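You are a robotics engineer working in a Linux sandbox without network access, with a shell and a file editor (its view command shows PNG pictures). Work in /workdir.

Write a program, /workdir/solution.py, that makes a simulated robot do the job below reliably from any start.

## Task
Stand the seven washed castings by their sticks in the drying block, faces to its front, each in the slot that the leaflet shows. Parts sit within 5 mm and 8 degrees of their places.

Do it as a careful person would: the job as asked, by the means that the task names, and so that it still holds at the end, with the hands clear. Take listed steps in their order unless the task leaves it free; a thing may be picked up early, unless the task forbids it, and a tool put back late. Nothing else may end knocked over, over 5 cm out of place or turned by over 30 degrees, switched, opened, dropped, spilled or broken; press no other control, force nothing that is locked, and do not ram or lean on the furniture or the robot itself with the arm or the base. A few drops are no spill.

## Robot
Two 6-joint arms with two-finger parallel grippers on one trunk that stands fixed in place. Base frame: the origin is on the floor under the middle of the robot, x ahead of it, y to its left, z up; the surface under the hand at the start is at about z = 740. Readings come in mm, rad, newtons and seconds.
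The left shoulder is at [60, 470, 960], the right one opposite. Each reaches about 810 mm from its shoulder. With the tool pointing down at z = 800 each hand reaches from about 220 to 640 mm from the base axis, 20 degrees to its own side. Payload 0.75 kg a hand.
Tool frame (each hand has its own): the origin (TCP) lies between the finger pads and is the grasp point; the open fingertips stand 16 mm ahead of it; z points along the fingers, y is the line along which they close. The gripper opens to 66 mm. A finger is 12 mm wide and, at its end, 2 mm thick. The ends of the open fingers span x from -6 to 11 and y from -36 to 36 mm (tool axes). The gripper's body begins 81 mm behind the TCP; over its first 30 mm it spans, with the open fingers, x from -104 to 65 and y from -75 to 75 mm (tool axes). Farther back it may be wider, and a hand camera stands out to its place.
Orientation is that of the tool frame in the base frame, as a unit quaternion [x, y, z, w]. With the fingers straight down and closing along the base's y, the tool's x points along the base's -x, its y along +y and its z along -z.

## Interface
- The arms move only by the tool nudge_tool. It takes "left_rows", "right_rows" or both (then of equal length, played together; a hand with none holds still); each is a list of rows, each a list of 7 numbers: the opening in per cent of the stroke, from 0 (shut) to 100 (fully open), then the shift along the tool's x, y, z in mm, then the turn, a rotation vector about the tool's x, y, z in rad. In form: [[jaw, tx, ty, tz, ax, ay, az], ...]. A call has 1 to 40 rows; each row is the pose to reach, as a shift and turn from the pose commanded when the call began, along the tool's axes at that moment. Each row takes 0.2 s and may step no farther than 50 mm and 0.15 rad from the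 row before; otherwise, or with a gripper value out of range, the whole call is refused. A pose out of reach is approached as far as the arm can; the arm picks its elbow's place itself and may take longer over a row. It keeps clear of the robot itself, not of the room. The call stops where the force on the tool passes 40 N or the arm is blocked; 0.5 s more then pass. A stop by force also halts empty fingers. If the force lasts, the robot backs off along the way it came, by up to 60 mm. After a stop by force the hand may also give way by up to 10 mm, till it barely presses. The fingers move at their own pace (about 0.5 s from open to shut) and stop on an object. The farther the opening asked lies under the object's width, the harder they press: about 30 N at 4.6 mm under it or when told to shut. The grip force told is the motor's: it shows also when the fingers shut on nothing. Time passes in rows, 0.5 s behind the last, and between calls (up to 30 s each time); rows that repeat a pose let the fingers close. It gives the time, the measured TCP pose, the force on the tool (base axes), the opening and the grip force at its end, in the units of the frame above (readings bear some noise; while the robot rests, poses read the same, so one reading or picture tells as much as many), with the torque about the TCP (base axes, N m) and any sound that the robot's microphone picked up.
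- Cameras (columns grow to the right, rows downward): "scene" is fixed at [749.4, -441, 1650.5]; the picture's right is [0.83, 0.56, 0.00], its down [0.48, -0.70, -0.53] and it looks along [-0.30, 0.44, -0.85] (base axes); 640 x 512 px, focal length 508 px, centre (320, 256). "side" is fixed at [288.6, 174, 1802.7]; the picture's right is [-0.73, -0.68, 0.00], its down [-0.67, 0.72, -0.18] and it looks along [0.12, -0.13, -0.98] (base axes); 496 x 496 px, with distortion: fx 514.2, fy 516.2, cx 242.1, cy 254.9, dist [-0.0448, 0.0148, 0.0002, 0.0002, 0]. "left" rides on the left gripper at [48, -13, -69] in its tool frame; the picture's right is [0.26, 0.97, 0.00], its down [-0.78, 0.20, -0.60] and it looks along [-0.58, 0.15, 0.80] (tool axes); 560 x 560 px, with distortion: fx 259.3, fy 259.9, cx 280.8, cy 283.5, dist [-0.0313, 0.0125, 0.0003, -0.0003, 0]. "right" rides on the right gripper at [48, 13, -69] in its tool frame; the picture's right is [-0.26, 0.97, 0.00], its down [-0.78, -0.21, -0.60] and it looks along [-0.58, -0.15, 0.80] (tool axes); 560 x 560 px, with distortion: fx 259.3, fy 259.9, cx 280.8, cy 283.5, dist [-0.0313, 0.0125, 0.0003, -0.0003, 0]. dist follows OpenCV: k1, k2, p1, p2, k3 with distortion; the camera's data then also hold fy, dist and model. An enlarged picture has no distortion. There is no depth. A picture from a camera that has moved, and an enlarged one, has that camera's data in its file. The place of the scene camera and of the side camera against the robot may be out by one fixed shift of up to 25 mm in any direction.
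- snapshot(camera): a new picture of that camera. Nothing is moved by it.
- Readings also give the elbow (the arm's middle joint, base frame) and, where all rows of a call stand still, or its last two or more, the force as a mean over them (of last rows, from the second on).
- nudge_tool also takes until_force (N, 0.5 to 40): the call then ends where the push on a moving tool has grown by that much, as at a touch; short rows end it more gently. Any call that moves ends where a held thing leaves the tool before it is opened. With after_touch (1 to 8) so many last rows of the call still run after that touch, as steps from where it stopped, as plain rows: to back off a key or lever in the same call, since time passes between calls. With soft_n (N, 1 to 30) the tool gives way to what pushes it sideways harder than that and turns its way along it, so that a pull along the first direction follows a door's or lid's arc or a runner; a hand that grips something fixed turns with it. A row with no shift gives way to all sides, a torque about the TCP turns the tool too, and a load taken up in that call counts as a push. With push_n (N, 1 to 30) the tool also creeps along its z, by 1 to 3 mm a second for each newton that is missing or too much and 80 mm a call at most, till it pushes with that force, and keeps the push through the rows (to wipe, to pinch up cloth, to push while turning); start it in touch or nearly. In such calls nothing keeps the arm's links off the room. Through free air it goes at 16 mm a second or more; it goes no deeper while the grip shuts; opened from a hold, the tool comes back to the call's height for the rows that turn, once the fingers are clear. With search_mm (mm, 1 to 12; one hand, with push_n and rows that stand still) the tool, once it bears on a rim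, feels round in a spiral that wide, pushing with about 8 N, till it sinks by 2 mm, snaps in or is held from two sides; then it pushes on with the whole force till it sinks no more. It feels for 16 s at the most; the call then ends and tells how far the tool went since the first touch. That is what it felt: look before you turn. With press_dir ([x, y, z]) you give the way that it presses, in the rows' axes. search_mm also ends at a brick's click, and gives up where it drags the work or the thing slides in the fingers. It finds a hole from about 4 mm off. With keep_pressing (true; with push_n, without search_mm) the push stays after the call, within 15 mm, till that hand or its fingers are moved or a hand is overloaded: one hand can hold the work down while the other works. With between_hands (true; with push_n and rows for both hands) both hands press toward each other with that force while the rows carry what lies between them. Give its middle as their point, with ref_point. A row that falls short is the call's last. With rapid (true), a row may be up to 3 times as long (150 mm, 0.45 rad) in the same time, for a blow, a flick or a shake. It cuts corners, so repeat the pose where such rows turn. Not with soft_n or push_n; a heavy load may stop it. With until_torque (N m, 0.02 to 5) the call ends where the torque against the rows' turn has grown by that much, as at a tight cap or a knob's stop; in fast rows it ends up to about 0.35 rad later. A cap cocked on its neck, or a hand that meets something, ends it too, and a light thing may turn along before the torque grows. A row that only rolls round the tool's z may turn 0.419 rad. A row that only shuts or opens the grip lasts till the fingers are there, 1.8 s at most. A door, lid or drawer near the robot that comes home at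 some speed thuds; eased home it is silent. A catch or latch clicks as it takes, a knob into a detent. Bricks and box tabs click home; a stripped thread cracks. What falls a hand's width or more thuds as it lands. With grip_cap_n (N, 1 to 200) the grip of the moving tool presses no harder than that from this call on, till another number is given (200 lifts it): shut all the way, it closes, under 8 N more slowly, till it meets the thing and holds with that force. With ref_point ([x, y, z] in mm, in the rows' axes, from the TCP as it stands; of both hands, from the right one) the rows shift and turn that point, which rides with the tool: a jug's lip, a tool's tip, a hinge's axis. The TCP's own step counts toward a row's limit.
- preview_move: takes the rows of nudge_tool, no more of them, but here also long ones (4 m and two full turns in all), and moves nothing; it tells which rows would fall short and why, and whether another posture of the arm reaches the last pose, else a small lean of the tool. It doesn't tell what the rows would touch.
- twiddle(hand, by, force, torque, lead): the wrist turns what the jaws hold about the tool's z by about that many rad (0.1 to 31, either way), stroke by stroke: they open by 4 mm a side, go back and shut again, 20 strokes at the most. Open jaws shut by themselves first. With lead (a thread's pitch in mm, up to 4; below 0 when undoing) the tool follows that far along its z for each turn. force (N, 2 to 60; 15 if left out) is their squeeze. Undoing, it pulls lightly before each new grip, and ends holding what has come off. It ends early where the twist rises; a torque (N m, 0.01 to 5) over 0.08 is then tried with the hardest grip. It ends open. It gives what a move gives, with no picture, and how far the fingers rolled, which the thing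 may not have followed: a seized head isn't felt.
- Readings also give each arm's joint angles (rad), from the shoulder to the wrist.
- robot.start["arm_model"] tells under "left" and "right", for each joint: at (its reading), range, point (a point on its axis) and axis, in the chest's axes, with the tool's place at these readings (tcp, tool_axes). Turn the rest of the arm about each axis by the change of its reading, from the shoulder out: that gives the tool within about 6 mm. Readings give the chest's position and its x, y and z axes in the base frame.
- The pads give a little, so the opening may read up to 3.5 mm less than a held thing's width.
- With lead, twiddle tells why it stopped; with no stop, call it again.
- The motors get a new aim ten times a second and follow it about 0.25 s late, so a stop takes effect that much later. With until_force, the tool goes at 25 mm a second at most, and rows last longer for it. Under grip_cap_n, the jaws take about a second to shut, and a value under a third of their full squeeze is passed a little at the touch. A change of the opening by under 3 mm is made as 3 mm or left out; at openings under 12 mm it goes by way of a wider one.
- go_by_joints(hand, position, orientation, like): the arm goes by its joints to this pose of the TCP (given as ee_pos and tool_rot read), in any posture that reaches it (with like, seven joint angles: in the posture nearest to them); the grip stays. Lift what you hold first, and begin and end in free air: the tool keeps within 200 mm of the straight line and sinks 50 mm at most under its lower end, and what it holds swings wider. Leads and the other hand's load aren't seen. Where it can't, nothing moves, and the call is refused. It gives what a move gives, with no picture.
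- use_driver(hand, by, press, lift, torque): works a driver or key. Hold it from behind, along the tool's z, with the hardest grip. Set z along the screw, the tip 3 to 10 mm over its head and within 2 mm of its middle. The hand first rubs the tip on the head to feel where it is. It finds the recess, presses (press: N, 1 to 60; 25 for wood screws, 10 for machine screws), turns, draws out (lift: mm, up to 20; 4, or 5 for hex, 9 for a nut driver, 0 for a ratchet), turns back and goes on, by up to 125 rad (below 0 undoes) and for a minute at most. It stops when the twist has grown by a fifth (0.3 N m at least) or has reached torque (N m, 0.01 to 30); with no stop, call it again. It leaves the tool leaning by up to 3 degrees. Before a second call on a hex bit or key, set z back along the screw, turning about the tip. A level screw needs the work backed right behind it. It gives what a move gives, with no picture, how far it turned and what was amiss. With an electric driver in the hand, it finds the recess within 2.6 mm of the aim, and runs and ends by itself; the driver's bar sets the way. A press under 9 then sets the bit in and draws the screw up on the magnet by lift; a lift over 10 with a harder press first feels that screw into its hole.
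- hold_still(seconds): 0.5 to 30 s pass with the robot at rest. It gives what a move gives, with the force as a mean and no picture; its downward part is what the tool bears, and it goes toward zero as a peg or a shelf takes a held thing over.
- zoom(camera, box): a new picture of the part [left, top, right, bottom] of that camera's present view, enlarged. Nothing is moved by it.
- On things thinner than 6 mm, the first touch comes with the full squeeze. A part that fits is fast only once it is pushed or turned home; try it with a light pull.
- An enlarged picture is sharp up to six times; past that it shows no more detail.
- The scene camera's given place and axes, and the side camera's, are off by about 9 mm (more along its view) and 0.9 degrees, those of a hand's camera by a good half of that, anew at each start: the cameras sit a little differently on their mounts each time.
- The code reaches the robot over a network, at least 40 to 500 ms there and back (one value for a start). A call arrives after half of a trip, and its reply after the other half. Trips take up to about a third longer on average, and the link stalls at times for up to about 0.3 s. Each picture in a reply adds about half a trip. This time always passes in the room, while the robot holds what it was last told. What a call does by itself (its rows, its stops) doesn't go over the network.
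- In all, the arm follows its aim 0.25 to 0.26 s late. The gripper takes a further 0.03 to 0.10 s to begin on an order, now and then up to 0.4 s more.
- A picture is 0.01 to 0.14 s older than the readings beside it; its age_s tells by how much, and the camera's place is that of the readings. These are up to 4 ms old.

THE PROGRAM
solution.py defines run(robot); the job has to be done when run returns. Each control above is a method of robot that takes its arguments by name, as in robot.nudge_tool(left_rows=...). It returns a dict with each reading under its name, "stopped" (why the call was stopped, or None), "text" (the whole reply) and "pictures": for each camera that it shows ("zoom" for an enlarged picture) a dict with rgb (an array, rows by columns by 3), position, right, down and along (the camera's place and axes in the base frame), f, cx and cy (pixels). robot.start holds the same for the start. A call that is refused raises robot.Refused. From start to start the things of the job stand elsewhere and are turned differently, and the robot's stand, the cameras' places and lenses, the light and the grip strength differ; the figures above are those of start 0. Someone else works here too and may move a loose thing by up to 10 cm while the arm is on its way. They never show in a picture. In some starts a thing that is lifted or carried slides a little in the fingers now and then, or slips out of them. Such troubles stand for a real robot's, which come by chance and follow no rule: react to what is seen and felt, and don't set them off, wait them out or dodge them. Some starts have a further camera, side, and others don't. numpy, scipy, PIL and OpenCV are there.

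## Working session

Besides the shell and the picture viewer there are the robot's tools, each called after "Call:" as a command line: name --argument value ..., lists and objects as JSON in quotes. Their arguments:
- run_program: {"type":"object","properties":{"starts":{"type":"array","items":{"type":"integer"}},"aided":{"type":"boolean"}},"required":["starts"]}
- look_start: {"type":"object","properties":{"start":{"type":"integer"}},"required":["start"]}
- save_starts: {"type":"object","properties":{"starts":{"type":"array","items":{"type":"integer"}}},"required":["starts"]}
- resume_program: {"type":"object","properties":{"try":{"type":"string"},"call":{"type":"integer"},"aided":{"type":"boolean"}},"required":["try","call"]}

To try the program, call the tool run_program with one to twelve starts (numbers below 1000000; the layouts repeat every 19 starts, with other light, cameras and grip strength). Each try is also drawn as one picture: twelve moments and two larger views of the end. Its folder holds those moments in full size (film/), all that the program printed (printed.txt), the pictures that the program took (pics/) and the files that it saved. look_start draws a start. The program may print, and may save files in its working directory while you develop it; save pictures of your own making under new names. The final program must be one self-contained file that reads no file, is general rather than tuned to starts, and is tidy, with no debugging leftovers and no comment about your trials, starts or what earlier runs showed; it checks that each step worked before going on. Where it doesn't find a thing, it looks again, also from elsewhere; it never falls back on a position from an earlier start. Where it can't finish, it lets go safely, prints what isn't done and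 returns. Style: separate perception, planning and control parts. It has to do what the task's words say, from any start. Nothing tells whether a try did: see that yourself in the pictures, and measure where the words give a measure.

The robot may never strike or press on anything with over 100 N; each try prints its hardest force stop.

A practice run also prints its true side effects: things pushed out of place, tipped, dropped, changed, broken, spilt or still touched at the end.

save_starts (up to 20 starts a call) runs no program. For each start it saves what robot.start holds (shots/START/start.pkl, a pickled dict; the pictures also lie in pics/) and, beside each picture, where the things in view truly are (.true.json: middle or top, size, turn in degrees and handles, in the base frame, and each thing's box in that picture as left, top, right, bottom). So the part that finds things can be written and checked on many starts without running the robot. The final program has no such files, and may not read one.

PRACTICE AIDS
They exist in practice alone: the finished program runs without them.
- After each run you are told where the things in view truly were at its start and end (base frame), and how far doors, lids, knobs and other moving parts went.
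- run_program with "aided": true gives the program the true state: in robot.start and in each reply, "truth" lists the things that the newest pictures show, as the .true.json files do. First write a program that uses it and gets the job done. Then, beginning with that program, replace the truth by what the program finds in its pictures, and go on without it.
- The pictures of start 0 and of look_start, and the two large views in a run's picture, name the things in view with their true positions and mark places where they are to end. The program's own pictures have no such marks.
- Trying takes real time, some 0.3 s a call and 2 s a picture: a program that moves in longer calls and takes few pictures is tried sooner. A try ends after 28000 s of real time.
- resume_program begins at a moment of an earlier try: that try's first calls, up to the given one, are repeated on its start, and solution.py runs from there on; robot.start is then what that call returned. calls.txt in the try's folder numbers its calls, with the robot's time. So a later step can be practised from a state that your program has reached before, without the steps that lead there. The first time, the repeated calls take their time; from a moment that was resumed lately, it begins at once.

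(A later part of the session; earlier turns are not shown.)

```bash
cd /workdir && cat src/38_held* src/40_chain* src/45_room*
```

```text
# ---- the casting in the hand and in its slot -----------------------------------------------------------

# How far a stick's pose is in doubt as the pads close on it, and afterwards, when it can only swing about them.
CLOSING_DOUBT = spread_of((2.0, 1.0, 0.02), np.array([0.1, 0.02, 2.0]) * DEG)
SWING_DOUBT = spread_of((0.03, 0.3, 0.03), np.array([0.3, 3.0, 1.0]) * DEG)
SLIGHT_SWING = 2 * DEG
# At this lean (see lean_of) a held stick points at the camera, and hardly shows.
END_ON = -60 * DEG


def gripped_at(held):
    """How far from its tip the pads hold a stick; held is the casting's pose in the tool frame."""
    return apply(inverse(held), PAD)[0]


def between_pads(held):
    """A stick's pose in the tool frame once the closing pads have centred it and turned it square."""
    along = gripped_at(held)
    point = apply(held, (along, 0, 0)) * (1, 0, 1)
    return frame(point, pointing((0, 0, 0), lean_of(held))[:3, :3].T) @ frame((-along, 0, 0))


def moved_about(pose, along, change):
    """A casting's pose after a change, in its own axes, about a point that far along its stick."""
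    return pose @ frame((along, 0, 0)) @ nudged(np.eye(4), change) @ frame((-along, 0, 0))


def fit_held(view, held, doubt):
    """Refine a casting's pose in the tool frame from a view, in that frame, of its stick.  None if it isn't there.

    Light and blur make the stick look a little wider or narrower, so its width is left free.
    """
    along = gripped_at(held)
    points, ways = stick_silhouette(max(along - 4, 16), apply(inverse(held), view.pose[:3, 3]))
    outward, shafts = np.cross(ways, (0, 0, 1)), points[:, 0] > 2 * STICK_HALF_WIDTH

    def model(chosen):
        def edges(change):
            pose = moved_about(held, along, change[:6])
            return apply(pose, (points + change[6] * outward)[chosen]), ways[chosen] @ pose[:3, :3].T, view.pose
        return edges

    groups = [(view, view.rgb, 8, model(chosen)) for chosen in (shafts, ~shafts)]
    change, _, shares = fit_edges(groups, block_diag(doubt, 0.15 ** 2), (2.5, 1.2, 0.6, 0.3), noise=0.08)
    found = moved_about(held, along, change[:6])
    wooden = np.median(view.sample(tint(view, "held stick"), view.project(apply(found, (points - 3 * outward)[~shafts])))) > 0.5
    trace("held", (change * [1, 1, 1, 57.3, 57.3, 57.3, 1]).round(2), np.round(shares, 2), wooden)
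    return found if wooden and shares[0] > 0.5 and shares[1] > 0.35 else None


def unmoved(held, found):
    """Whether a stick that was found again lies as it was held, but for a slight swing."""
    return found is not None and abs(lean_of(found) - lean_of(held)) < SLIGHT_SWING


def swung(held, angle):
    """A hold after a swing about the line between the pads."""
    return frame(PAD, turn((0, angle, 0))) @ frame(-PAD) @ held


def held_alike(held, other):
    """Whether two holds are so alike that a casting is laid down the same way from both."""
    return np.linalg.norm(difference(held, other)[3:]) < 15 * DEG and abs(gripped_at(held) - gripped_at(other)) < 8


def hold(lean, roll, along, aside):
    """A casting's pose in the tool frame: swung and rolled so, and gripped that far along and beside its stick."""
    return frame(PAD) @ inverse(pointing((along, 0, aside), lean)) @ frame(rotation=turn((roll, 0, 0)))


def hold_support(view, slopes, stick, casting, lean, roll, shifts):
    """How many pixels' worth of edges bear out each of the holds with this lean and roll and these (along, 0, aside)."""
    pose, shifts = hold(lean, roll, 0, 0), shifts @ turn((roll, 0, 0))
    eye = apply(inverse(pose), view.pose[:3, 3]) + shifts.mean(axis=0)
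    shaft = silhouette(stick_outline(casting.stick_top), -STICK_HALF_THICK, STICK_HALF_THICK, 2.0, 0.0, eye, closed=False)
    points, ways = joined([shaft, silhouette(casting.outline, STICK_HALF_THICK, FACE_Z, 4.0, 0.0, eye)])
    on_stick = np.arange(len(points)) < len(shaft[0])
    spacing = np.where(on_stick, np.where(np.abs(ways[:, 0]) < 0.999, 1.0, 2.0), 4.0)

    def pixels_of(points):
        return view.project(apply(pose, points - shifts[:, None]))

    pixels = pixels_of(points)
    steps = pixels_of(points + ways) - pixels
    across = view.sample(slopes[0], pixels) * steps[..., 1:] - view.sample(slopes[1], pixels) * steps[..., :1]
    lengths = np.linalg.norm(steps, axis=-1)
    inside = view.sample(stick, pixels_of((points + np.cross((0, 0, 2), ways)) * (1, 1, 0)))
    weights = np.where(on_stick & (points[:, 0] < STICK_CLEAN), 0.3 + 0.7 * inside, 0.8)
    edges = np.minimum(np.linalg.norm(across, axis=-1), lengths) * weights
    return ((edges - 0.4 * lengths) * spacing * (view.sample(view.clear, pixels) > 0.99)).sum(axis=1)


def search_held(view, casting, before, flipped):
    """The rough pose of a casting that has slid, swung or rolled in the fingers, or flipped so that they press its stick's faces."""
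    stick = likeness(view, "held stick")

    def best(blur, leans, rolls, alongs, asides):
        slopes = [ndimage.gaussian_filter(view.tone * np.float32([0.4, 1, 1]), (blur, blur, 0), order=order)
                  * np.hypot(blur, 1.2) / 0.07 for order in ((0, 1, 0), (1, 0, 0))]
        turns = np.array(list(itertools.product(leans, rolls)))
        shifts = np.array([(along, 0, aside) for along in alongs for aside in asides])
        scores = np.array([hold_support(view, slopes, stick, casting, *angles, shifts) for angles in turns])
        unlikely = np.abs(turns - (lean_of(before), np.arcsin(-before[1, 2]))) @ (0.15, 0.6) / DEG
        angles, shift = np.unravel_index(np.argmax(scores - unlikely[:, None]), scores.shape)
        trace("search held", np.round(turns[angles] / DEG), shifts[shift, ::2], round(scores[angles, shift]))
        return scores[angles, shift], (*turns[angles], *shifts[shift, ::2])

    rolls = np.array([-90, 90] if flipped else [-36, -24, -12, 0, 12, 24, 36]) * DEG
    score, rough = best(1.6, np.arange(-160, 60, 2.5) * DEG, rolls, np.arange(12, 76, 2.0), np.arange(-6, 9, 2.0))
    if score < (15 if flipped else 40):
        _, rough = best(1.6, END_ON + np.arange(-10, 11, 2.5) * DEG, rolls, [25.0], [0.0])
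    reaches = (2.5 * DEG, 6 * DEG, 3.0, 1.5)
    return hold(*best(1.0, *(value + reach * np.linspace(-1, 1, 7) for value, reach in zip(rough, reaches)))[1])


def goes_into_slot(view, block, casting, pose, high):
    """Whether a view shows a stick's sides at this pose, up to that far from its tip.

    If it looks down on the block, the slot's frame has to show whole before the stick.
    """
    points, ways = stick_silhouette(high, apply(inverse(pose), view.pose[:3, 3]))
    points, ways = points[points[:, 0] > SLOT_DEPTH + 2], ways[points[:, 0] > SLOT_DEPTH + 2]

    def edges(change):
        moved = moved_about(pose, high, change)
        return apply(moved, points), ways @ moved[:3, :3].T, view.pose

    doubt = spread_of((0.01, 1.0, 1.0), np.array([0.5, 2.5, 2.0]) * DEG)
    change, _, (share,) = fit_edges([(view, view.rgb, 8, edges)], doubt, (2.0, 1.0, 0.5, 0.3), noise=0.06)
    front, along = edges_of(np.add(casting.slot, [(-SLOT_FRAME_HALF[0], y) for y in (3, -3)]), BLOCK_Z, 0.5, closed=False)
    front = apply(block, front)
    reach = 2.5 * view.focal[0] / np.linalg.norm(front[0] - view.pose[:3, 3])
    steps = edge_points(view, -np.log(view.rgb[..., 0] + 8), front, along @ block[:3, :3].T, reach, 1.5)[2]
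    trace("shaft", (change * [1, 1, 1, 57.3, 57.3, 57.3]).round(2), np.round(share, 2), np.percentile(steps, 25).round(2))
    return share > 0.45 and (np.percentile(steps, 25) > 0.25 or view.pose[2, 3] < BLOCK_Z + 6)


def stands_in_slot(view, block, casting):
    """Whether a view shows the casting's outline where it belongs: upright, and down in its slot."""
    pose = standing(block, casting)
    points, ways = silhouette(casting.outline, STICK_HALF_THICK, FACE_Z, 2.5, 0.8, apply(inverse(pose), view.pose[:3, 3]))

    def edges(change):
        moved = moved_about(pose, SLOT_DEPTH, change)
        return apply(moved, points), ways @ moved[:3, :3].T, view.pose

    doubt = spread_of((4.0, 1.0, 1.0), np.array([2.0, 1.5, 2.0]) * DEG)
    change, _, (share,) = fit_edges([(view, view.rgb, 15, edges)], doubt, (6.0, 3.0, 1.5, 1.0), noise=0.4)
    trace("standing", (change * [1, 1, 1, 57.3, 57.3, 57.3]).round(2), np.round(share, 2))
    return share > 0.68 and abs(change[0]) < 5 and np.abs(change[3:]).max() < 8 * DEG


def find_standing(views, block):
    """The castings that the views show standing in their slots."""
    def stands(casting):
        outline = apply(standing(block, casting), at_height(along_line(casting.outline, 5.0)[0], FACE_Z))
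        best = sorted(views, key=lambda view: abs(view.pose[1, 3] - outline[:, 1].mean()) / 500 - view.sees(outline).mean())
        return any(stands_in_slot(view, block, casting) for view in best[:2])

    return frozenset(filter(stands, CASTINGS))


def find_scene(views, before):
    """What the views show, or None without the block.  Castings that stood before still do, unless they are seen lying."""
    def past(block, castings):
        hulls = [apply(standing(block, casting), np.vstack(casting_points(casting))) for casting in castings]
        return [without_things(view, hulls) for view in views]

    block = None if before.block is None else fit_block(past(before.block, before.done), before.block)
    block = find_block(views) if block is None else block
    if block is None:
        return None
    seen = find_standing(views, block)
    lying = find_castings(past(block, seen | before.done), [casting for casting in CASTINGS if casting not in seen])
    return functools.reduce(Scene.with_standing, (seen | before.done) - set(lying), Scene(block, lying))


# ======================================================================================================
# Planning
# ======================================================================================================

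GRIP_OPENING = 24.0
TIP_CLEARANCE = 2.5
FIRM_GRIP, SHALLOWEST_GRIP = 13.5, 15.7
STANDING_GRIP = (41.0, 63.0)
SPARE_REACH = 8.0
HOVER = 110.0
SLOT_LOOKS = ((28.0, 55.0), (40.0, 95.0))
REST_REACH = 104.0
RELAY_COST = 4.0


class Chain:
    """An arm's six joints, in the robot's base frame.  With all of them at zero the arm points straight up."""
    USED = [0, 1, 3, 4, 5, 6]

    def __init__(self, model, chest):
        self.limits = np.array(model["range"], float)[self.USED]
        self.points = np.array(model["point"], float)[self.USED] + chest
        self.axes = unit(np.array(model["axis"], float)[self.USED])
        u, _, vt = np.linalg.svd(np.transpose(model["tool_axes"]))
        self.tool = frame(np.add(model["tcp"], chest), u @ vt)
        self.tool, self.points, self.axes = self.forward(-np.array(model["at"])[self.USED])
        self.upper, self.fore = self.points[2] - self.points[1], self.points[4] - self.points[2]
        self.hand = np.linalg.norm(self.tool[:3, 3] - self.points[4])
        self.reach = np.linalg.norm(self.upper) + np.linalg.norm(self.fore)

    def forward(self, joints):
        """The tool's pose, and a point and the direction of each joint's axis."""
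        pose, points, axes = np.eye(4), [], []
        for point, axis, angle in zip(self.points, self.axes, joints):
            points.append(apply(pose, point))
            axes.append(pose[:3, :3] @ axis)
            rotation = turn(axis * angle)
            pose = pose @ frame(point - rotation @ point, rotation)
        return pose @ self.tool, np.array(points), np.array(axes)

    def pose(self, joints):
        return self.forward(joints)[0]

    def jacobian(self, joints):
        pose, points, axes = self.forward(joints)
        return pose, np.vstack([np.cross(axes, pose[:3, 3] - points).T, axes.T])

    def loads(self, joints):
        """The moment of the arm's own weight about each joint, in kg m."""
        pose, points, axes = self.forward(joints)
        middles = (points[1:3].mean(axis=0), points[2:5:2].mean(axis=0), apply(pose, (0, 0, -130)))
        moments = [mass * (np.cross(middle - points, (0, 0, -1)) * axes).sum(axis=1) * (np.arange(6) < carriers)
                   for middle, mass, carriers in zip(middles, (0.8, 0.9, 1.0), (2, 3, 6))]
        return sum(moments) / 1000

    def polish(self, target, joints):
        for _ in range(8):
            pose, jacobian = self.jacobian(joints)
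            step = np.linalg.lstsq(jacobian, difference(target, pose), rcond=1e-6)[0]
            joints = joints + step * min(1.0, 0.3 / max(np.abs(step).max(), 1e-9))
            if np.abs(step).max() < 1e-4:
                break
        return joints

    def spare_reach(self, target):
        """How much farther from the shoulder the wrist could be."""
        return self.reach - np.linalg.norm(target[:3, 3] - self.hand * target[:3, 2] - self.points[1])

    def solve(self, target):
        """The joints, with the elbow up and the wrist bent forward, that put the tool at target; or None."""
        wrist = target[:3, 3] - self.hand * target[:3, 2] - self.points[1]
        upper, fore, span = (np.linalg.norm(v) for v in (self.upper, self.fore, wrist))
        if not 200 < span < upper + fore - 2:
            return None
        heading, pitch = np.arctan2(wrist[1], wrist[0]), np.arctan2(np.hypot(*wrist[:2]), wrist[2])
        shoulder = pitch - np.arccos((upper ** 2 + span ** 2 - fore ** 2) / (2 * upper * span)) - np.arctan2(*self.upper[::2])
        forearm = pitch + np.arccos((fore ** 2 + span ** 2 - upper ** 2) / (2 * fore * span))
        rest = (turn((0, 0, heading)) @ turn((0, forearm, 0))).T @ target[:3, :3]
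        joints = np.array([heading, shoulder, forearm - shoulder, np.arctan2(rest[1, 2], rest[0, 2]),
                           np.arccos(np.clip(rest[2, 2], -1, 1)), np.arctan2(rest[2, 1], -rest[2, 0])])
        joints = self.polish(target, joints * self.axes[:, 1:].sum(axis=1).round())
        within = (joints > self.limits[:, 0] + 0.03) & (joints < self.limits[:, 1] - 0.03)
        return joints if within.all() and joints[4] > 0.15 else None


def paced(chain, path, pace):
    """A path of joints cut into rows of at most pace mm and a matching turn, with a soft start and end."""
    path = np.array(path)
    poses = [chain.pose(joints) for joints in path]
    lengths = [max(np.linalg.norm(b[:3, 3] - a[:3, 3]), 330 * np.linalg.norm(difference(b, a)[3:]), 330 * np.abs(q - p).max(), 1e-6)
               for a, b, p, q in zip(poses, poses[1:], path, path[1:])]
    marks = np.r_[0, np.cumsum(lengths)]
    count = int(np.ceil(marks[-1] / pace)) + (2 if marks[-1] > pace else 0)
    speeds = np.minimum(np.minimum(np.arange(count), np.arange(count)[::-1]) + 1, 3)
    stops = marks[-1] * np.cumsum(speeds) / speeds.sum()
    return list(np.column_stack([np.interp(stops, marks, column) for column in path.T]))


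def pointing(position, lean=0.0, yaw=0.0):
    """A tool pose with the fingers down and closing along y; with a lean they point back, towards the robot."""
    return frame(position, turn((0, 0, yaw)) @ turn((0, lean, 0)) @ np.diag([-1.0, 1.0, -1.0]))


def standing(block, casting, height=-SLOT_DEPTH, before=0.0):
    """A casting's pose with the face to the block's front and the stick's tip that high over, and before, its slot."""
    return block @ frame((casting.slot[0] - before, casting.slot[1], BLOCK_Z + height), turn((0, -np.pi / 2, 0)))


def lean_of(held):
    """The tool's lean at which a casting that is held like this lies level."""
    return np.arctan2(-held[2, 0], -held[0, 0])


def grip_pose(pose, along, lean, pad=PAD):
    """The tool's pose that pinches a lying stick's edges that far from its tip.

    The fingertips stay off the board, unless the stick lies too low for that.
    """
    tool = pose @ pointing((along, 0, 0), lean) @ frame(-pad)
    tips = apply(tool, np.vstack([on_finger(FINGER_OUTLINE, GRIP_OPENING, side) for side in (1, -1)]))
    floor = floor_height(tips).max()
    lowest = np.clip(apply(pose, (along, 0, 0))[2] - 3.5, floor, floor + TIP_CLEARANCE)
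    return tool @ frame((0, 0, max(0.0, lowest - tips[:, 2].min()) / tool[2, 2]))


def grip_depth(held):
    """How far out towards the fingertips a stick is held."""
    return apply(held, (gripped_at(held), 0, 0))[2]


def backed(tool, height, slope=0.55):
    """The tool's pose on its way up from a stick: it draws back towards the stick's tip as it rises."""
    back = unit(np.cross((0, 0, 1), tool[:3, 1]))
    return nudged(tool, np.r_[slope * max(0.0, height - 18) * back + (0, 0, height), 0, 0, 0])


def line_between(*poses):
    """Poses, close together, on the straight lines through these."""
    line = []
    for start, end in zip(poses, poses[1:]):
        change = difference(end, start)
        count = int(max(np.linalg.norm(change[:3]) / 20, np.linalg.norm(change[3:]) / 0.12)) + 1
        line += [nudged(start, change * (k + 1) / count) for k in range(count)]
    return line


class Piece:
    """A convex part of the hand or its load, and the room that it needs."""

    def __init__(self, corners, room):
        hull = ConvexHull(corners)
        self.corners, self.room = hull.points[hull.vertices], room
        self.planes = np.unique(hull.equations.round(4), axis=0)

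    def gap(self, points):
        return (points @ self.planes[:, :3].T + self.planes[:, 3]).max(axis=1).min(initial=np.inf) - self.room


@functools.lru_cache(None)
def hand_pieces(opening):
    def corners(sections):
        return np.array([(x, y, z) for z, *spans in sections for x in spans[:2] for y in spans[2:]], float)
    return ([Piece(on_finger(corners(sections), opening, side), room) for room, sections in FINGER_PIECES for side in (1, -1)]
            + [Piece(corners(sections), room) for room, sections in HAND_PIECES])


@functools.lru_cache(None)
def casting_points(casting):
    """Points on a casting's outline, at its back and its face, and then on its stick."""
    outline = along_line(casting.outline, 5.0)[0]
    return (np.vstack([at_height(outline, z) for z in (STICK_HALF_THICK, FACE_Z)]),
            at_height(along_line(rectangle((STICK_LENGTH / 2, 0), np.array([STICK_LENGTH / 2, STICK_HALF_WIDTH])), 4.0)[0], 0.0))


def load_piece(casting, *holds):
    """The space that a casting takes up in the tool frame if it is held in any of these ways."""
    return Piece(np.vstack([apply(held, np.vstack(casting_points(casting))) for held in holds]), 0.0)


@functools.lru_cache(None)
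def fixed_points():
    """Points on the rails and the board's rim, and on the block in its own frame."""
    rails = np.vstack([at_height(along_line(rectangle((0, 0), BOARD_HALF), 8.0)[0], BOARD_Z - 1),
                       *(at_height(along_line(outline, 4.0)[0], RAIL_Z) for outline in rail_outlines())])
    rings = [(0, 0), (0, 13), (0, 26), (13, 0), (26, 0), (39, 0)]
    return rails, np.vstack([at_height(along_line(rectangle((0, 0), BLOCK_HALF - inset), 7.0)[0], BLOCK_Z - depth)
                             for inset, depth in rings])


@dataclass
class Scene:
    """Where the block and the castings are, as far as known, and which of the castings stand in their slots."""
    block: np.ndarray
    poses: dict
    done: frozenset = frozenset()

    def with_pose(self, casting, pose):
        return Scene(self.block, {**self.poses, casting: pose}, self.done - {casting})

    def with_standing(self, casting):
        return Scene(self.block, {**self.poses, casting: standing(self.block, casting)}, self.done | {casting})

    def without(self, casting):
        return Scene(self.block, {c: pose for c, pose in self.poses.items() if c != casting}, self.done - {casting})

    def lying(self):
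        return [(casting, pose) for casting, pose in self.poses.items() if casting not in self.done]

    def obstacles(self):
        rails, block = fixed_points()
        return np.vstack([rails, apply(self.block, block),
                          *(apply(pose, np.vstack(casting_points(casting))) for casting, pose in self.poses.items())])


def spare_room(arm, tool, pieces, obstacles):
    """How much more room than they need the pieces have, with the tool at this pose."""
    near = apply(inverse(tool), obstacles[np.abs(obstacles[:, 1] - tool[1, 3]) < 170])
    corners = apply(tool, np.vstack([piece.corners for piece in pieces]))
    rooms = np.concatenate([np.full(len(piece.corners), piece.room) for piece in pieces])
    in_base = apply(inverse(arm.base()), corners)
    over_stand = np.maximum(in_base[:, 0] - STAND_X, in_base[:, 2] - STAND_Z)
    return min((np.minimum(corners[:, 2] + 1 - floor_height(corners), over_stand) - rooms).min(), *(piece.gap(near) for piece in pieces))


def passable(arm, tools, pieces, obstacles):
    """Whether the arm reaches all these poses with room for its hand."""
    return (all(arm.spare_reach(tool) > SPARE_REACH for tool in tools)
            and all(spare_room(arm, tool, pieces, obstacles) > 0 for tool in tools)
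            and all(arm.solve(tool) is not None for tool in tools))


def route(arm, goal, pieces, obstacles):
    """A path of joints to the goal, straight or over the things in between; None if there is none."""
    start, end = arm.pose(), arm.joints_for(goal)
    wanted = min(15.0, *(spare_room(arm, tool, pieces, obstacles) - 3 for tool in (start, goal)))
    for most_gaps, height, back in itertools.product((0, np.inf), (0, 40, 90, 150), (0, 50)):
        detour = np.r_[-back, 0, height, 0, 0, 0]
        line = line_between(start, nudged(start, detour), nudged(goal, detour), goal)[:-1]
        path = [joints for joints in map(arm.solve, line) if joints is not None]
        if len(line) - len(path) <= most_gaps:
            tools = map(arm.pose_at, paced(arm.chain, [arm.joints, *path, end], 20))
            if all(spare_room(arm, tool, pieces, obstacles) > wanted for tool in tools):
                return [*path, end]
    return None
```

```bash
cd /workdir && cat src/50_plan* src/60_arm*
```

```text
# ---- choosing the next move --------------------------------------------------------------------------

@dataclass
class Move:
    """An arm takes a casting by its stick and puts it in its slot or, given a rest, down on the rails."""
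    arm: "Arm"
    casting: Casting
    along: float
    lean: float
    cost: float
    rest: np.ndarray = None

    def tool(self, pose):
        return grip_pose(pose, self.along, self.lean)


def grips(arms, casting, pose, alongs, leans):
    """The grips within reach, the best first: near the first along and lean, deep between the pads, not at full stretch."""
    moves = []
    for along, lean in itertools.product(alongs, np.array(leans) * DEG):
        tool = grip_pose(pose, along, lean)
        depth = grip_depth(inverse(tool) @ pose)
        cost = ((along - alongs[0]) / (alongs[1] - alongs[0])) ** 2 + ((lean - leans[0] * DEG) / (leans[1] - leans[0]) / DEG) ** 2 / 2 + (depth - PAD[2]) / 2
        cost += (depth > FIRM_GRIP) * (4 + abs(lean) / (3 * DEG))
        for arm in arms:
            spare = arm.spare_reach(tool)
            if spare > SPARE_REACH and depth < SHALLOWEST_GRIP:
                moves.append(Move(arm, casting, along, lean, cost + max(0.0, 25 - spare) / 15))
    return sorted(moves, key=lambda move: move.cost)


def can_come_down(scene, arm, casting, tool, pose):
    """Whether the hand can come down to this pose, at the stick of a casting that lies at pose, and go up again."""
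    obstacles = np.vstack([scene.obstacles, apply(pose, casting_points(casting)[0])])
    return passable(arm, [backed(tool, height) for height in (0, 18, 45, 75, HOVER)], hand_pieces(GRIP_OPENING), obstacles)


def way_up(scene, arm, tool):
    """Where a lift from this pose ends: as straight above it as there is room for, so that the load stays over the rails."""
    for slope in (0.0, 0.15, 0.3):
        if passable(arm, [backed(tool, height, slope) for height in (45, 75, HOVER)], hand_pieces(GRIP_OPENING), scene.obstacles):
            return backed(tool, HOVER, slope)
    return backed(tool, HOVER)


def can_stand(scene, arm, casting, held):
    """Whether the arm can stand a casting that it holds like this in its slot."""
    tools = [standing(scene.block, casting, *stage) @ inverse(held) for stage in ((-SLOT_DEPTH, 0), (10, 0), SLOT_LOOKS[0])]
    return (STANDING_GRIP[0] < gripped_at(held) < STANDING_GRIP[1] and 0 < lean_of(held) < 38 * DEG and grip_depth(held) < FIRM_GRIP
            and passable(arm, tools, hand_pieces(GRIP_OPENING), scene.obstacles))


def direct_move(scene, arms, casting, pose, alongs=(50, 45, 55, 60), leans=(25, 21, 17, 13, 29)):
    """The best move that takes a casting from this pose straight to its slot, or None."""
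    return next((move for move in grips(arms, casting, pose, alongs, leans)
                 if can_stand(scene, move.arm, casting, inverse(move.tool(pose)) @ pose)
                 and can_come_down(scene, move.arm, casting, move.tool(pose), pose)), None)


def still_fits(scene, move, planned):
    """Whether a move that was planned for a casting at one pose can be made where the casting lies now."""
    pose, others = scene.poses[move.casting], scene.without(move.casting)
    change, tool = difference(pose, planned), move.tool(pose)
    if np.linalg.norm(change[:3]) < 4 and np.linalg.norm(change[3:]) < 3 * DEG:
        return True
    return grip_depth(inverse(tool) @ pose) < SHALLOWEST_GRIP and can_come_down(others, move.arm, move.casting, tool, pose)


def free_rests(scene, casting, near_y, yaws=(0, 12, -12, 22, -22)):
    """The poses at which a casting can lie on the rails, each with a cost: small if straight and clear of other things."""
    others = at_height(scene.obstacles[len(fixed_points()[0]):, :2], RAIL_Z + FACE_Z / 2)
    body, rests = load_piece(casting, np.eye(4)), []
    for (near, far, right, left), yaw in itertools.product(RAILS, np.array(yaws) * DEG):
        for y in np.arange(right + 10, left - 9, 10.0):
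            pose = flat(far, y, yaw, RAIL_Z + STICK_HALF_THICK) @ frame((-REST_REACH, 0, 0))
            inside = min(y - right, left - y, pose[1, 3] - right, left - pose[1, 3], 25.0)
            if inside > 8:
                gap = min(25.0, body.gap(apply(inverse(pose), others[np.abs(others[:, 1] - y) < 110]) * (1, 1, 0)))
                if gap > 7:
                    rests.append((abs(yaw) / (15 * DEG) + (25 - gap) / 10 + (25 - inside) / 20 + abs(y - near_y) / 800, pose))
    return rests


def useful_rests(scene, arms, casting, rests):
    """Those rests from which a casting can go straight to its slot, the best first, with their costs raised by that move's."""
    level = flat(0, 0, 0, RAIL_Z + STICK_HALF_THICK)
    options = []
    for arm, (along, lean) in itertools.product(arms, ((50, 25), (50, 21), (50, 17), (45, 17), (45, 13))):
        tool = inverse(level) @ grip_pose(level, along, lean * DEG)
        if can_stand(scene, arm, casting, inverse(tool)):
            spares = [arm.spare_reach(pose @ tool) for _, pose in rests]
            options += [(cost + (25 - lean) ** 2 / 32 + max(0.0, 30 - spare) / 15, arm, pose, pose @ tool)
                        for (cost, pose), spare in zip(rests, spares) if spare > SPARE_REACH + 5]
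    for cost, arm, pose, tool in sorted(options, key=lambda option: option[0]):
        if can_come_down(scene, arm, casting, tool, pose):
            yield cost, pose


def carrying_move(scene, arms, casting, pose, rests):
    """The move that takes a casting from this pose to the first of these (cost, rest) that it can reach, or None."""
    moves = grips(arms, casting, pose, (50, 34, 58, 42, 26), (10, 25, 0, -10, -20, -30))
    checked = functools.lru_cache(None)(lambda k: can_come_down(scene, moves[k].arm, casting, moves[k].tool(pose), pose))
    for cost, rest in itertools.islice(rests, 40):
        for k, move in enumerate(moves):
            if checked(k) and can_come_down(scene, move.arm, casting, move.tool(rest), rest):
                return replace(move, cost=RELAY_COST + move.cost / 2 + cost, rest=rest)
    return None


def tipped(casting, rest, pitch, roll):
    """The pose of a casting that is tilted so and touches the ground; let go, it would sink back on to this rest."""
    points = np.vstack(casting_points(casting))
    pose = rest @ frame(rotation=turn((0, pitch, 0)) @ turn((roll, 0, 0)))
    heights = apply(pose, points)[:, 2]
    foot = points[heights < heights.min() + 2].mean(axis=0)
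    pose = frame(apply(rest, foot) - apply(pose, foot)) @ pose
    placed = apply(pose, points)
    return raised(pose, (ground_height(placed, ()) - placed[:, 2]).max() + STICK_HALF_THICK)


def way_down(scene, arms, arm, casting, held, rest=None):
    """Where an arm can lay down a casting that it holds like this, and the tool's pose for letting go; or None.

    The casting is laid as level as the hand can bring it.  One that hangs down is left with its far end on the mat.
    """
    rests = sorted(free_rests(scene, casting, arm.pose()[1, 3], yaws=(0,)), key=lambda rated: rated[0])
    choices = [] if rest is None else [rest]
    choices += [pose for _, pose in [*itertools.islice(useful_rests(scene, arms, casting, rests), 12), *rests]]
    tilts = sorted(itertools.product(range(-20, 71, 10), range(-60, 61, 15)), key=lambda tilt: np.hypot(tilt[0] - 1, 1.3 * tilt[1]))
    pieces = hand_pieces(GRIP_OPENING)
    for least, most in ((0, 12), (12, 35), (35, 55), (55, 76)):
        for pose, tilt in itertools.product(choices, (tilt for tilt in tilts if least <= np.hypot(*tilt) < most)):
            touching = tipped(casting, pose, *np.array(tilt) * DEG) @ inverse(held)
            for tool in (raised(touching, short) for short in (0, 3, 7)):
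                if passable(arm, [tool, raised(tool, 30), backed(tool, HOVER, 0.3)], pieces, scene.obstacles):
                    if can_come_down(scene, arm, casting, tool, pose):
                        return pose, tool
    return None


def best_move(scene, arms, casting):
    """The move that brings a casting to its slot, or that leaves it ready for that; None if there is none."""
    pose, others = scene.poses[casting], scene.without(casting)
    moves = [direct_move(others, arms, casting, pose)]
    if moves[0] is None or moves[0].cost > RELAY_COST + 1:
        moves.append(carrying_move(others, arms, casting, pose, useful_rests(others, arms, casting, free_rests(others, casting, pose[1, 3]))))
    return min(filter(None, moves), key=lambda move: move.cost, default=None)


def room_making_move(scene, arms, due):
    """A move along the rails after which some casting can be brought to its slot, or None."""
    for casting in due:
        others = scene.without(casting)
        for rest in free_rests(others, casting, 0.0, yaws=(0,))[::2]:
            move = carrying_move(others, arms, casting, scene.poses[casting], [rest])
            if move and any(best_move(scene.with_pose(casting, move.rest), arms, other) for other in due):
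                return move
    return None


def next_move(scene, arms, due):
    """The first move of the cheapest order in which these castings can be stood up; None if there is none."""
    due = [casting for casting in due if casting in scene.poses]

    @functools.lru_cache(None)
    def cheapest(left):
        after = functools.reduce(Scene.with_standing, set(due) - left, scene)
        best = (100.0 * len(left), None)
        for move in sorted(filter(None, (best_move(after, arms, casting) for casting in due if casting in left)),
                           key=lambda move: move.cost):
            if move.cost < best[0] - 1 and move.cost + cheapest(left - {move.casting})[0] < best[0] - 1:
                best = (move.cost + cheapest(left - {move.casting})[0], move)
        return best

    return cheapest(frozenset(due))[1] or room_making_move(scene, arms, due)


# ======================================================================================================
# Control
# ======================================================================================================

# How far each joint comes to rest from its aim after turning forward (first row) and back: unloaded, and per kg m.
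SLACK = np.array([[-2.2, -5.3, -2.0, -1.4, -3.0, -2.8], [3.4, 11.3, 17.0, 1.7, 3.4, 3.6]]) / 1000
SAG = np.array([[0, 10.4, 0, 153, 150, 0], [0, 38.6, 0, 153, 150, 0]]) / 1000
RUN_UP = np.array([7, 14, 12, 14, 14, 14]) / 1000
SHAKE = np.array([4.5, 0, 12, 7, 9, 7]) / 1000
SHOULDER = np.array([0, 1.0, 0, 0, 0, 0])
PICTURE_SIZE = 560
GENTLE_GRIP, FULL_GRIP = 4.0, 200.0


class Trouble(Exception):
    """A step that didn't work."""


# A step can also fail in its sums, on a picture that shows too little.
MISHAPS = (Trouble, ValueError, ArithmeticError)


class Arm:
    """One arm with its hand and camera.

    Its readings are some degrees off, so it keeps an estimate of the base's place in the world and of each joint's
    offset, which every look at the mat or the block improves.  Its joints stick, so each aim is set off by the slack
    that the joint is known to have.
    """

    def __init__(self, robot, side):
        self.robot, self.side = robot, side
        self.sign = 1 if side == "left" else -1
        self.chain = Chain(robot.start["arm_model"][side], robot.start["chest position"])
        self.joints = np.array(robot.start[f"{side}_joint angles"])[Chain.USED]
        self.read(robot.start)
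        self.aim, self.trim = self.joints, np.zeros((2, 6))
        self.jaws, self.load = FULL_OPENING, None
        self.lens = View(robot.start["pictures"][side], np.eye(4))
        self.told_mount = inverse(self.chain.pose(self.joints)) @ picture_pose(robot.start["pictures"][side])
        self.mount = self.told_mount
        self.cast = None
        self.state = np.r_[-420.0, np.zeros(9)]
        self.doubt = np.diag(np.r_[60, 60, 3, np.array([3, 1.5, 2, 2, 3, 2, 2]) * DEG] ** 2)

    # ---- where the arm is ----

    def read(self, reply):
        told = frame(reply[f"{self.side}_ee_pos"], Rotation.from_quat(reply[f"{self.side}_tool_rot"]).as_matrix())
        self.joints = self.chain.polish(told, np.array(reply[f"{self.side}_joint angles"])[Chain.USED])
        self.opening, self.force = reply[f"{self.side}_opening"], np.array(reply[f"{self.side}_contact_force"])

    def base(self, state=None):
        x, y, z, yaw = (self.state if state is None else state)[:4]
        return flat(x, y, yaw, z)

    def pose_at(self, joints, state=None):
        state = self.state if state is None else state
        return self.base(state) @ self.chain.pose(joints + state[4:])

    def pose(self):
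        return self.pose_at(self.joints)

    def own_side(self, x, y, z, lean):
        """A pose in the base frame, with y counted to this arm's side and the lean in degrees."""
        return pointing((x, self.sign * y, z), lean * DEG)

    def solve(self, pose):
        """The joint readings at which the tool is at this pose, or None."""
        joints = self.chain.solve(inverse(self.base()) @ pose)
        return None if joints is None else joints - self.state[4:]

    def spare_reach(self, pose):
        return self.chain.spare_reach(inverse(self.base()) @ pose)

    def camera_slopes(self, state):
        camera = self.pose_at(self.joints, state) @ self.mount
        return camera, derivative(lambda s: difference(self.pose_at(self.joints, s) @ self.mount, camera), state,
                                  np.r_[np.full(3, 0.1), np.full(7, 1e-4)])

    def camera_doubt(self):
        slopes = self.camera_slopes(self.state)[1]
        return slopes @ self.doubt @ slopes.T

    def learn(self, seen, noise):
        """Take in a measured pose of the camera, unless it is beyond belief."""
        state = self.state
        for _ in range(3):
            camera, slopes = self.camera_slopes(state)
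            surprise = difference(seen, camera) + slopes @ (state - self.state)
            firmness = np.linalg.inv(slopes @ self.doubt @ slopes.T + noise)
            gain = self.doubt @ slopes.T @ firmness
            state = self.state + gain @ surprise
        trace("learn", self.side, (surprise * [1, 1, 1, 57.3, 57.3, 57.3]).round(2), round(surprise @ firmness @ surprise), (np.sqrt(np.diag(noise)) * [1, 1, 1, 57.3, 57.3, 57.3]).round(2))
        trace("fix", self.side, self.joints, seen, noise, self.mount)
        if surprise @ firmness @ surprise > 30:
            return False
        self.state, self.doubt = state, self.doubt - gain @ slopes @ self.doubt
        return True

    # ---- looking ----

    def box_around(self, points, margin=12):
        """The square part of the camera's picture that shows these points of the world."""
        pixels = np.clip(self.lens.at(self.pose() @ self.mount).project(points), 0, PICTURE_SIZE)
        size = np.clip(np.ptp(pixels, axis=0).max() + 2 * margin, 94, PICTURE_SIZE)
        corner = np.clip((pixels.min(axis=0) + pixels.max(axis=0) - size) / 2, 0, PICTURE_SIZE - size)
        return [int(value) for value in (*corner, *(corner + size))]

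    def picture(self, box=None):
        if box is None:
            picture = self.robot.snapshot(camera=self.side)["pictures"][self.side]
        else:
            picture = self.robot.zoom(camera=self.side, box=box)["pictures"]["zoom"]
        self.joints = self.chain.polish(picture_pose(picture) @ inverse(self.told_mount), self.joints)
        trace("picture", self, picture)
        return picture

    def look(self, box=None):
        view = View(self.picture(box), self.pose() @ self.mount)
        hide_fingers(view, self.mount, self.opening)
        set_tones(view, mat_colour(view) if self.cast is None else self.cast)
        return view

    def placed(self, view):
        """A view taken where the arm stands, at the camera's pose as it is now estimated."""
        return view.at(self.pose() @ self.mount)

    def fix_on_mat(self, view):
        """Learn where the arm is from a view of the mat."""
        found = locate_on_board(view, self.camera_doubt())
        return found is not None and self.learn(found[0], found[1] + spread_of(0.1, 0.03 * DEG))

    # ---- moving ----

    def call(self, control, **arguments):
        try:
            reply = control(**arguments)
        except self.robot.Refused as refusal:
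            raise Trouble(f"the {self.side} arm refused to move: {refusal}") from refusal
        self.read(reply)
        return reply

    def play(self, aims, **options):
        """Command these joint aims, one a row, and complain if the robot stops."""
        poses = [self.chain.pose(aim) for aim in (self.aim, *aims)]
        steps = [np.linalg.norm(difference(b, a).reshape(2, 3), axis=1) / (45, 0.135) for a, b in zip(poses, poses[1:])]
        aims = np.vstack([np.linspace(a, b, int(step.max()) + 2)[1:] for a, b, step in zip((self.aim, *aims), aims, steps)])
        for batch in np.split(aims, range(40, len(aims), 40)):
            before, start = self.joints, inverse(self.chain.pose(self.aim))
            rows = [[100 * self.jaws / FULL_OPENING, *step[:3, 3].tolist(), *turn_vector(step[:3, :3]).tolist()]
                    for step in (start @ self.chain.pose(aim) for aim in batch)]
            reply = self.call(self.robot.nudge_tool, **{f"{self.side}_rows": rows}, **options)
            self.aim = self.joints if reply["stopped"] else batch[-1]
            self.doubt[4:, 4:] += np.diag((0.7 * DEG) ** 2 * np.abs(self.joints - before) + (0.02 * DEG) ** 2)
            trace("play", self, reply)
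            if reply["stopped"]:
                raise Trouble(f"the {self.side} arm was stopped: {reply['stopped']}")

    def aim_for(self, joints, ways):
        """The aim at which the joints come to rest here, after turning forward (1) or back (-1); 0 is in between."""
        forward, back = SLACK + SAG * self.chain.loads(joints) + self.trim
        return joints - (forward + back) / 2 - ways * (forward - back) / 2

    def follow(self, path, pace, touching=False):
        """Go along a path of joint readings, at most pace mm a row.  In free air, learn from how the joints miss its end."""
        path = np.array([self.joints, *paced(self.chain, [self.joints, *path], pace)])
        rows = np.arange(len(path))
        turns = path[np.minimum(rows + 2, rows[-1])] - path[np.maximum(rows - 3, 0)]
        aims = [self.aim_for(joints, np.tanh(turning / 0.002)) for joints, turning in zip(path, turns)]
        self.play(aims + aims[-1:])
        trace("follow", self.side, path[-1], turns[-1], self.joints, self.aim, self.trim, touching)
        if not touching:
            slid = np.array([turns[-1], -turns[-1]]) > 0.005
            self.trim = np.clip(self.trim + 0.7 * slid * (self.joints - path[-1]), -0.012, 0.012)

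    def joints_for(self, pose):
        joints = self.solve(pose)
        if joints is None:
            raise Trouble(f"the {self.side} arm can't reach that far")
        return joints

    def slide(self, *poses, pace=10.0, touching=False):
        """Go straight through these poses."""
        self.follow([self.joints_for(pose) for pose in line_between(self.pose(), *poses)], pace, touching)

    def home_in(self, goal, near_enough):
        """Come down to the goal with a run-up of every joint, again and again till near_enough() says so."""
        joints = self.joints_for(goal)
        turns = joints - self.joints_for(raised(goal, 8))
        for _ in range(8):
            self.follow([joints - np.sign(turns) * np.maximum(np.abs(turns), RUN_UP)], 8)
            self.follow([joints], 6)
            if near_enough():
                return True
        return False

    def shoulder_way(self, point):
        """How a point of the tool moves for each rad that the shoulder alone bends forward."""
        return (apply(self.pose_at(self.joints + 0.001 * SHOULDER), point) - apply(self.pose(), point)) / 0.001

    def bow(self, point, drop):
        """Lower a point of the tool by the shoulder alone.  The other joints stay stuck, so its way is exactly known."""
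        self.play([self.aim - SHOULDER * drop / self.shoulder_way(point)[2]] * 2)

    def bow_to(self, height, slack):
        """Bow until the tool is no more than slack over this height.  Gives whether it got there."""
        for _ in range(4):
            if self.pose()[2, 3] < height + slack:
                break
            self.bow(np.zeros(3), self.pose()[2, 3] - height)
        trace("bow to", round(self.pose()[2, 3] - height, 1))
        return self.pose()[2, 3] < height + slack

    def press(self, goal):
        """Press down towards a pose.  All joints but the shoulder shake, so that they give way to what guides the load."""
        aim = self.aim_for(self.joints_for(goal), SHOULDER)
        self.play([aim + side * SHAKE for side in (0, 1, 1, -1, -1, 1, 1, -1, -1, 0, 0)])

    def relax(self):
        """Stop pressing on whatever the hand touches."""
        self.play([self.aim_for(self.joints, 0)] * 2)

    def holds_something(self):
        return self.jaws == 0 and self.opening > 0.5

    def set_jaws(self, opening, rows=1):
        self.jaws = opening
        self.play([self.aim] * rows)

    def pinch(self):
        """Shut the fingers gently, since a knock would roll a stick between them, and only then firmly."""
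        self.jaws = 0
        self.play([self.aim] * 5, grip_cap_n=GENTLE_GRIP)
        self.play([self.aim] * 2, grip_cap_n=FULL_GRIP)

    def let_go(self, opening):
        self.load = None
        self.set_jaws(opening, 2)

    def set_down(self, height, opening):
        """The last way to be rid of a load: go straight down until it touches, or the tool is at this height, and let go."""
        while self.pose()[2, 3] > height + 5:
            last = self.pose()[2, 3]
            self.slide(raised(self.pose(), max(height - last, -12)), pace=4, touching=True)
            if self.pose()[2, 3] > last - 3:
                break
        self.relax()
        self.let_go(opening)

    def regain_aim(self):
        """After a stop the robot's aim is only roughly known; a move by the joints makes it known again."""
        self.jump(self.chain.pose(self.joints))

    def jump(self, pose):
        """Go by the joints to a pose of the base frame, in free air."""
        joints = self.chain.solve(pose)
        if joints is None:
            raise Trouble(f"the {self.side} arm can't reach that far")
        self.call(self.robot.go_by_joints, hand=self.side, position=pose[:3, 3].tolist(),
                  orientation=Rotation.from_matrix(pose[:3, :3]).as_quat().tolist(), like=np.insert(joints, 2, 0.0).tolist())
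        self.aim = joints
```

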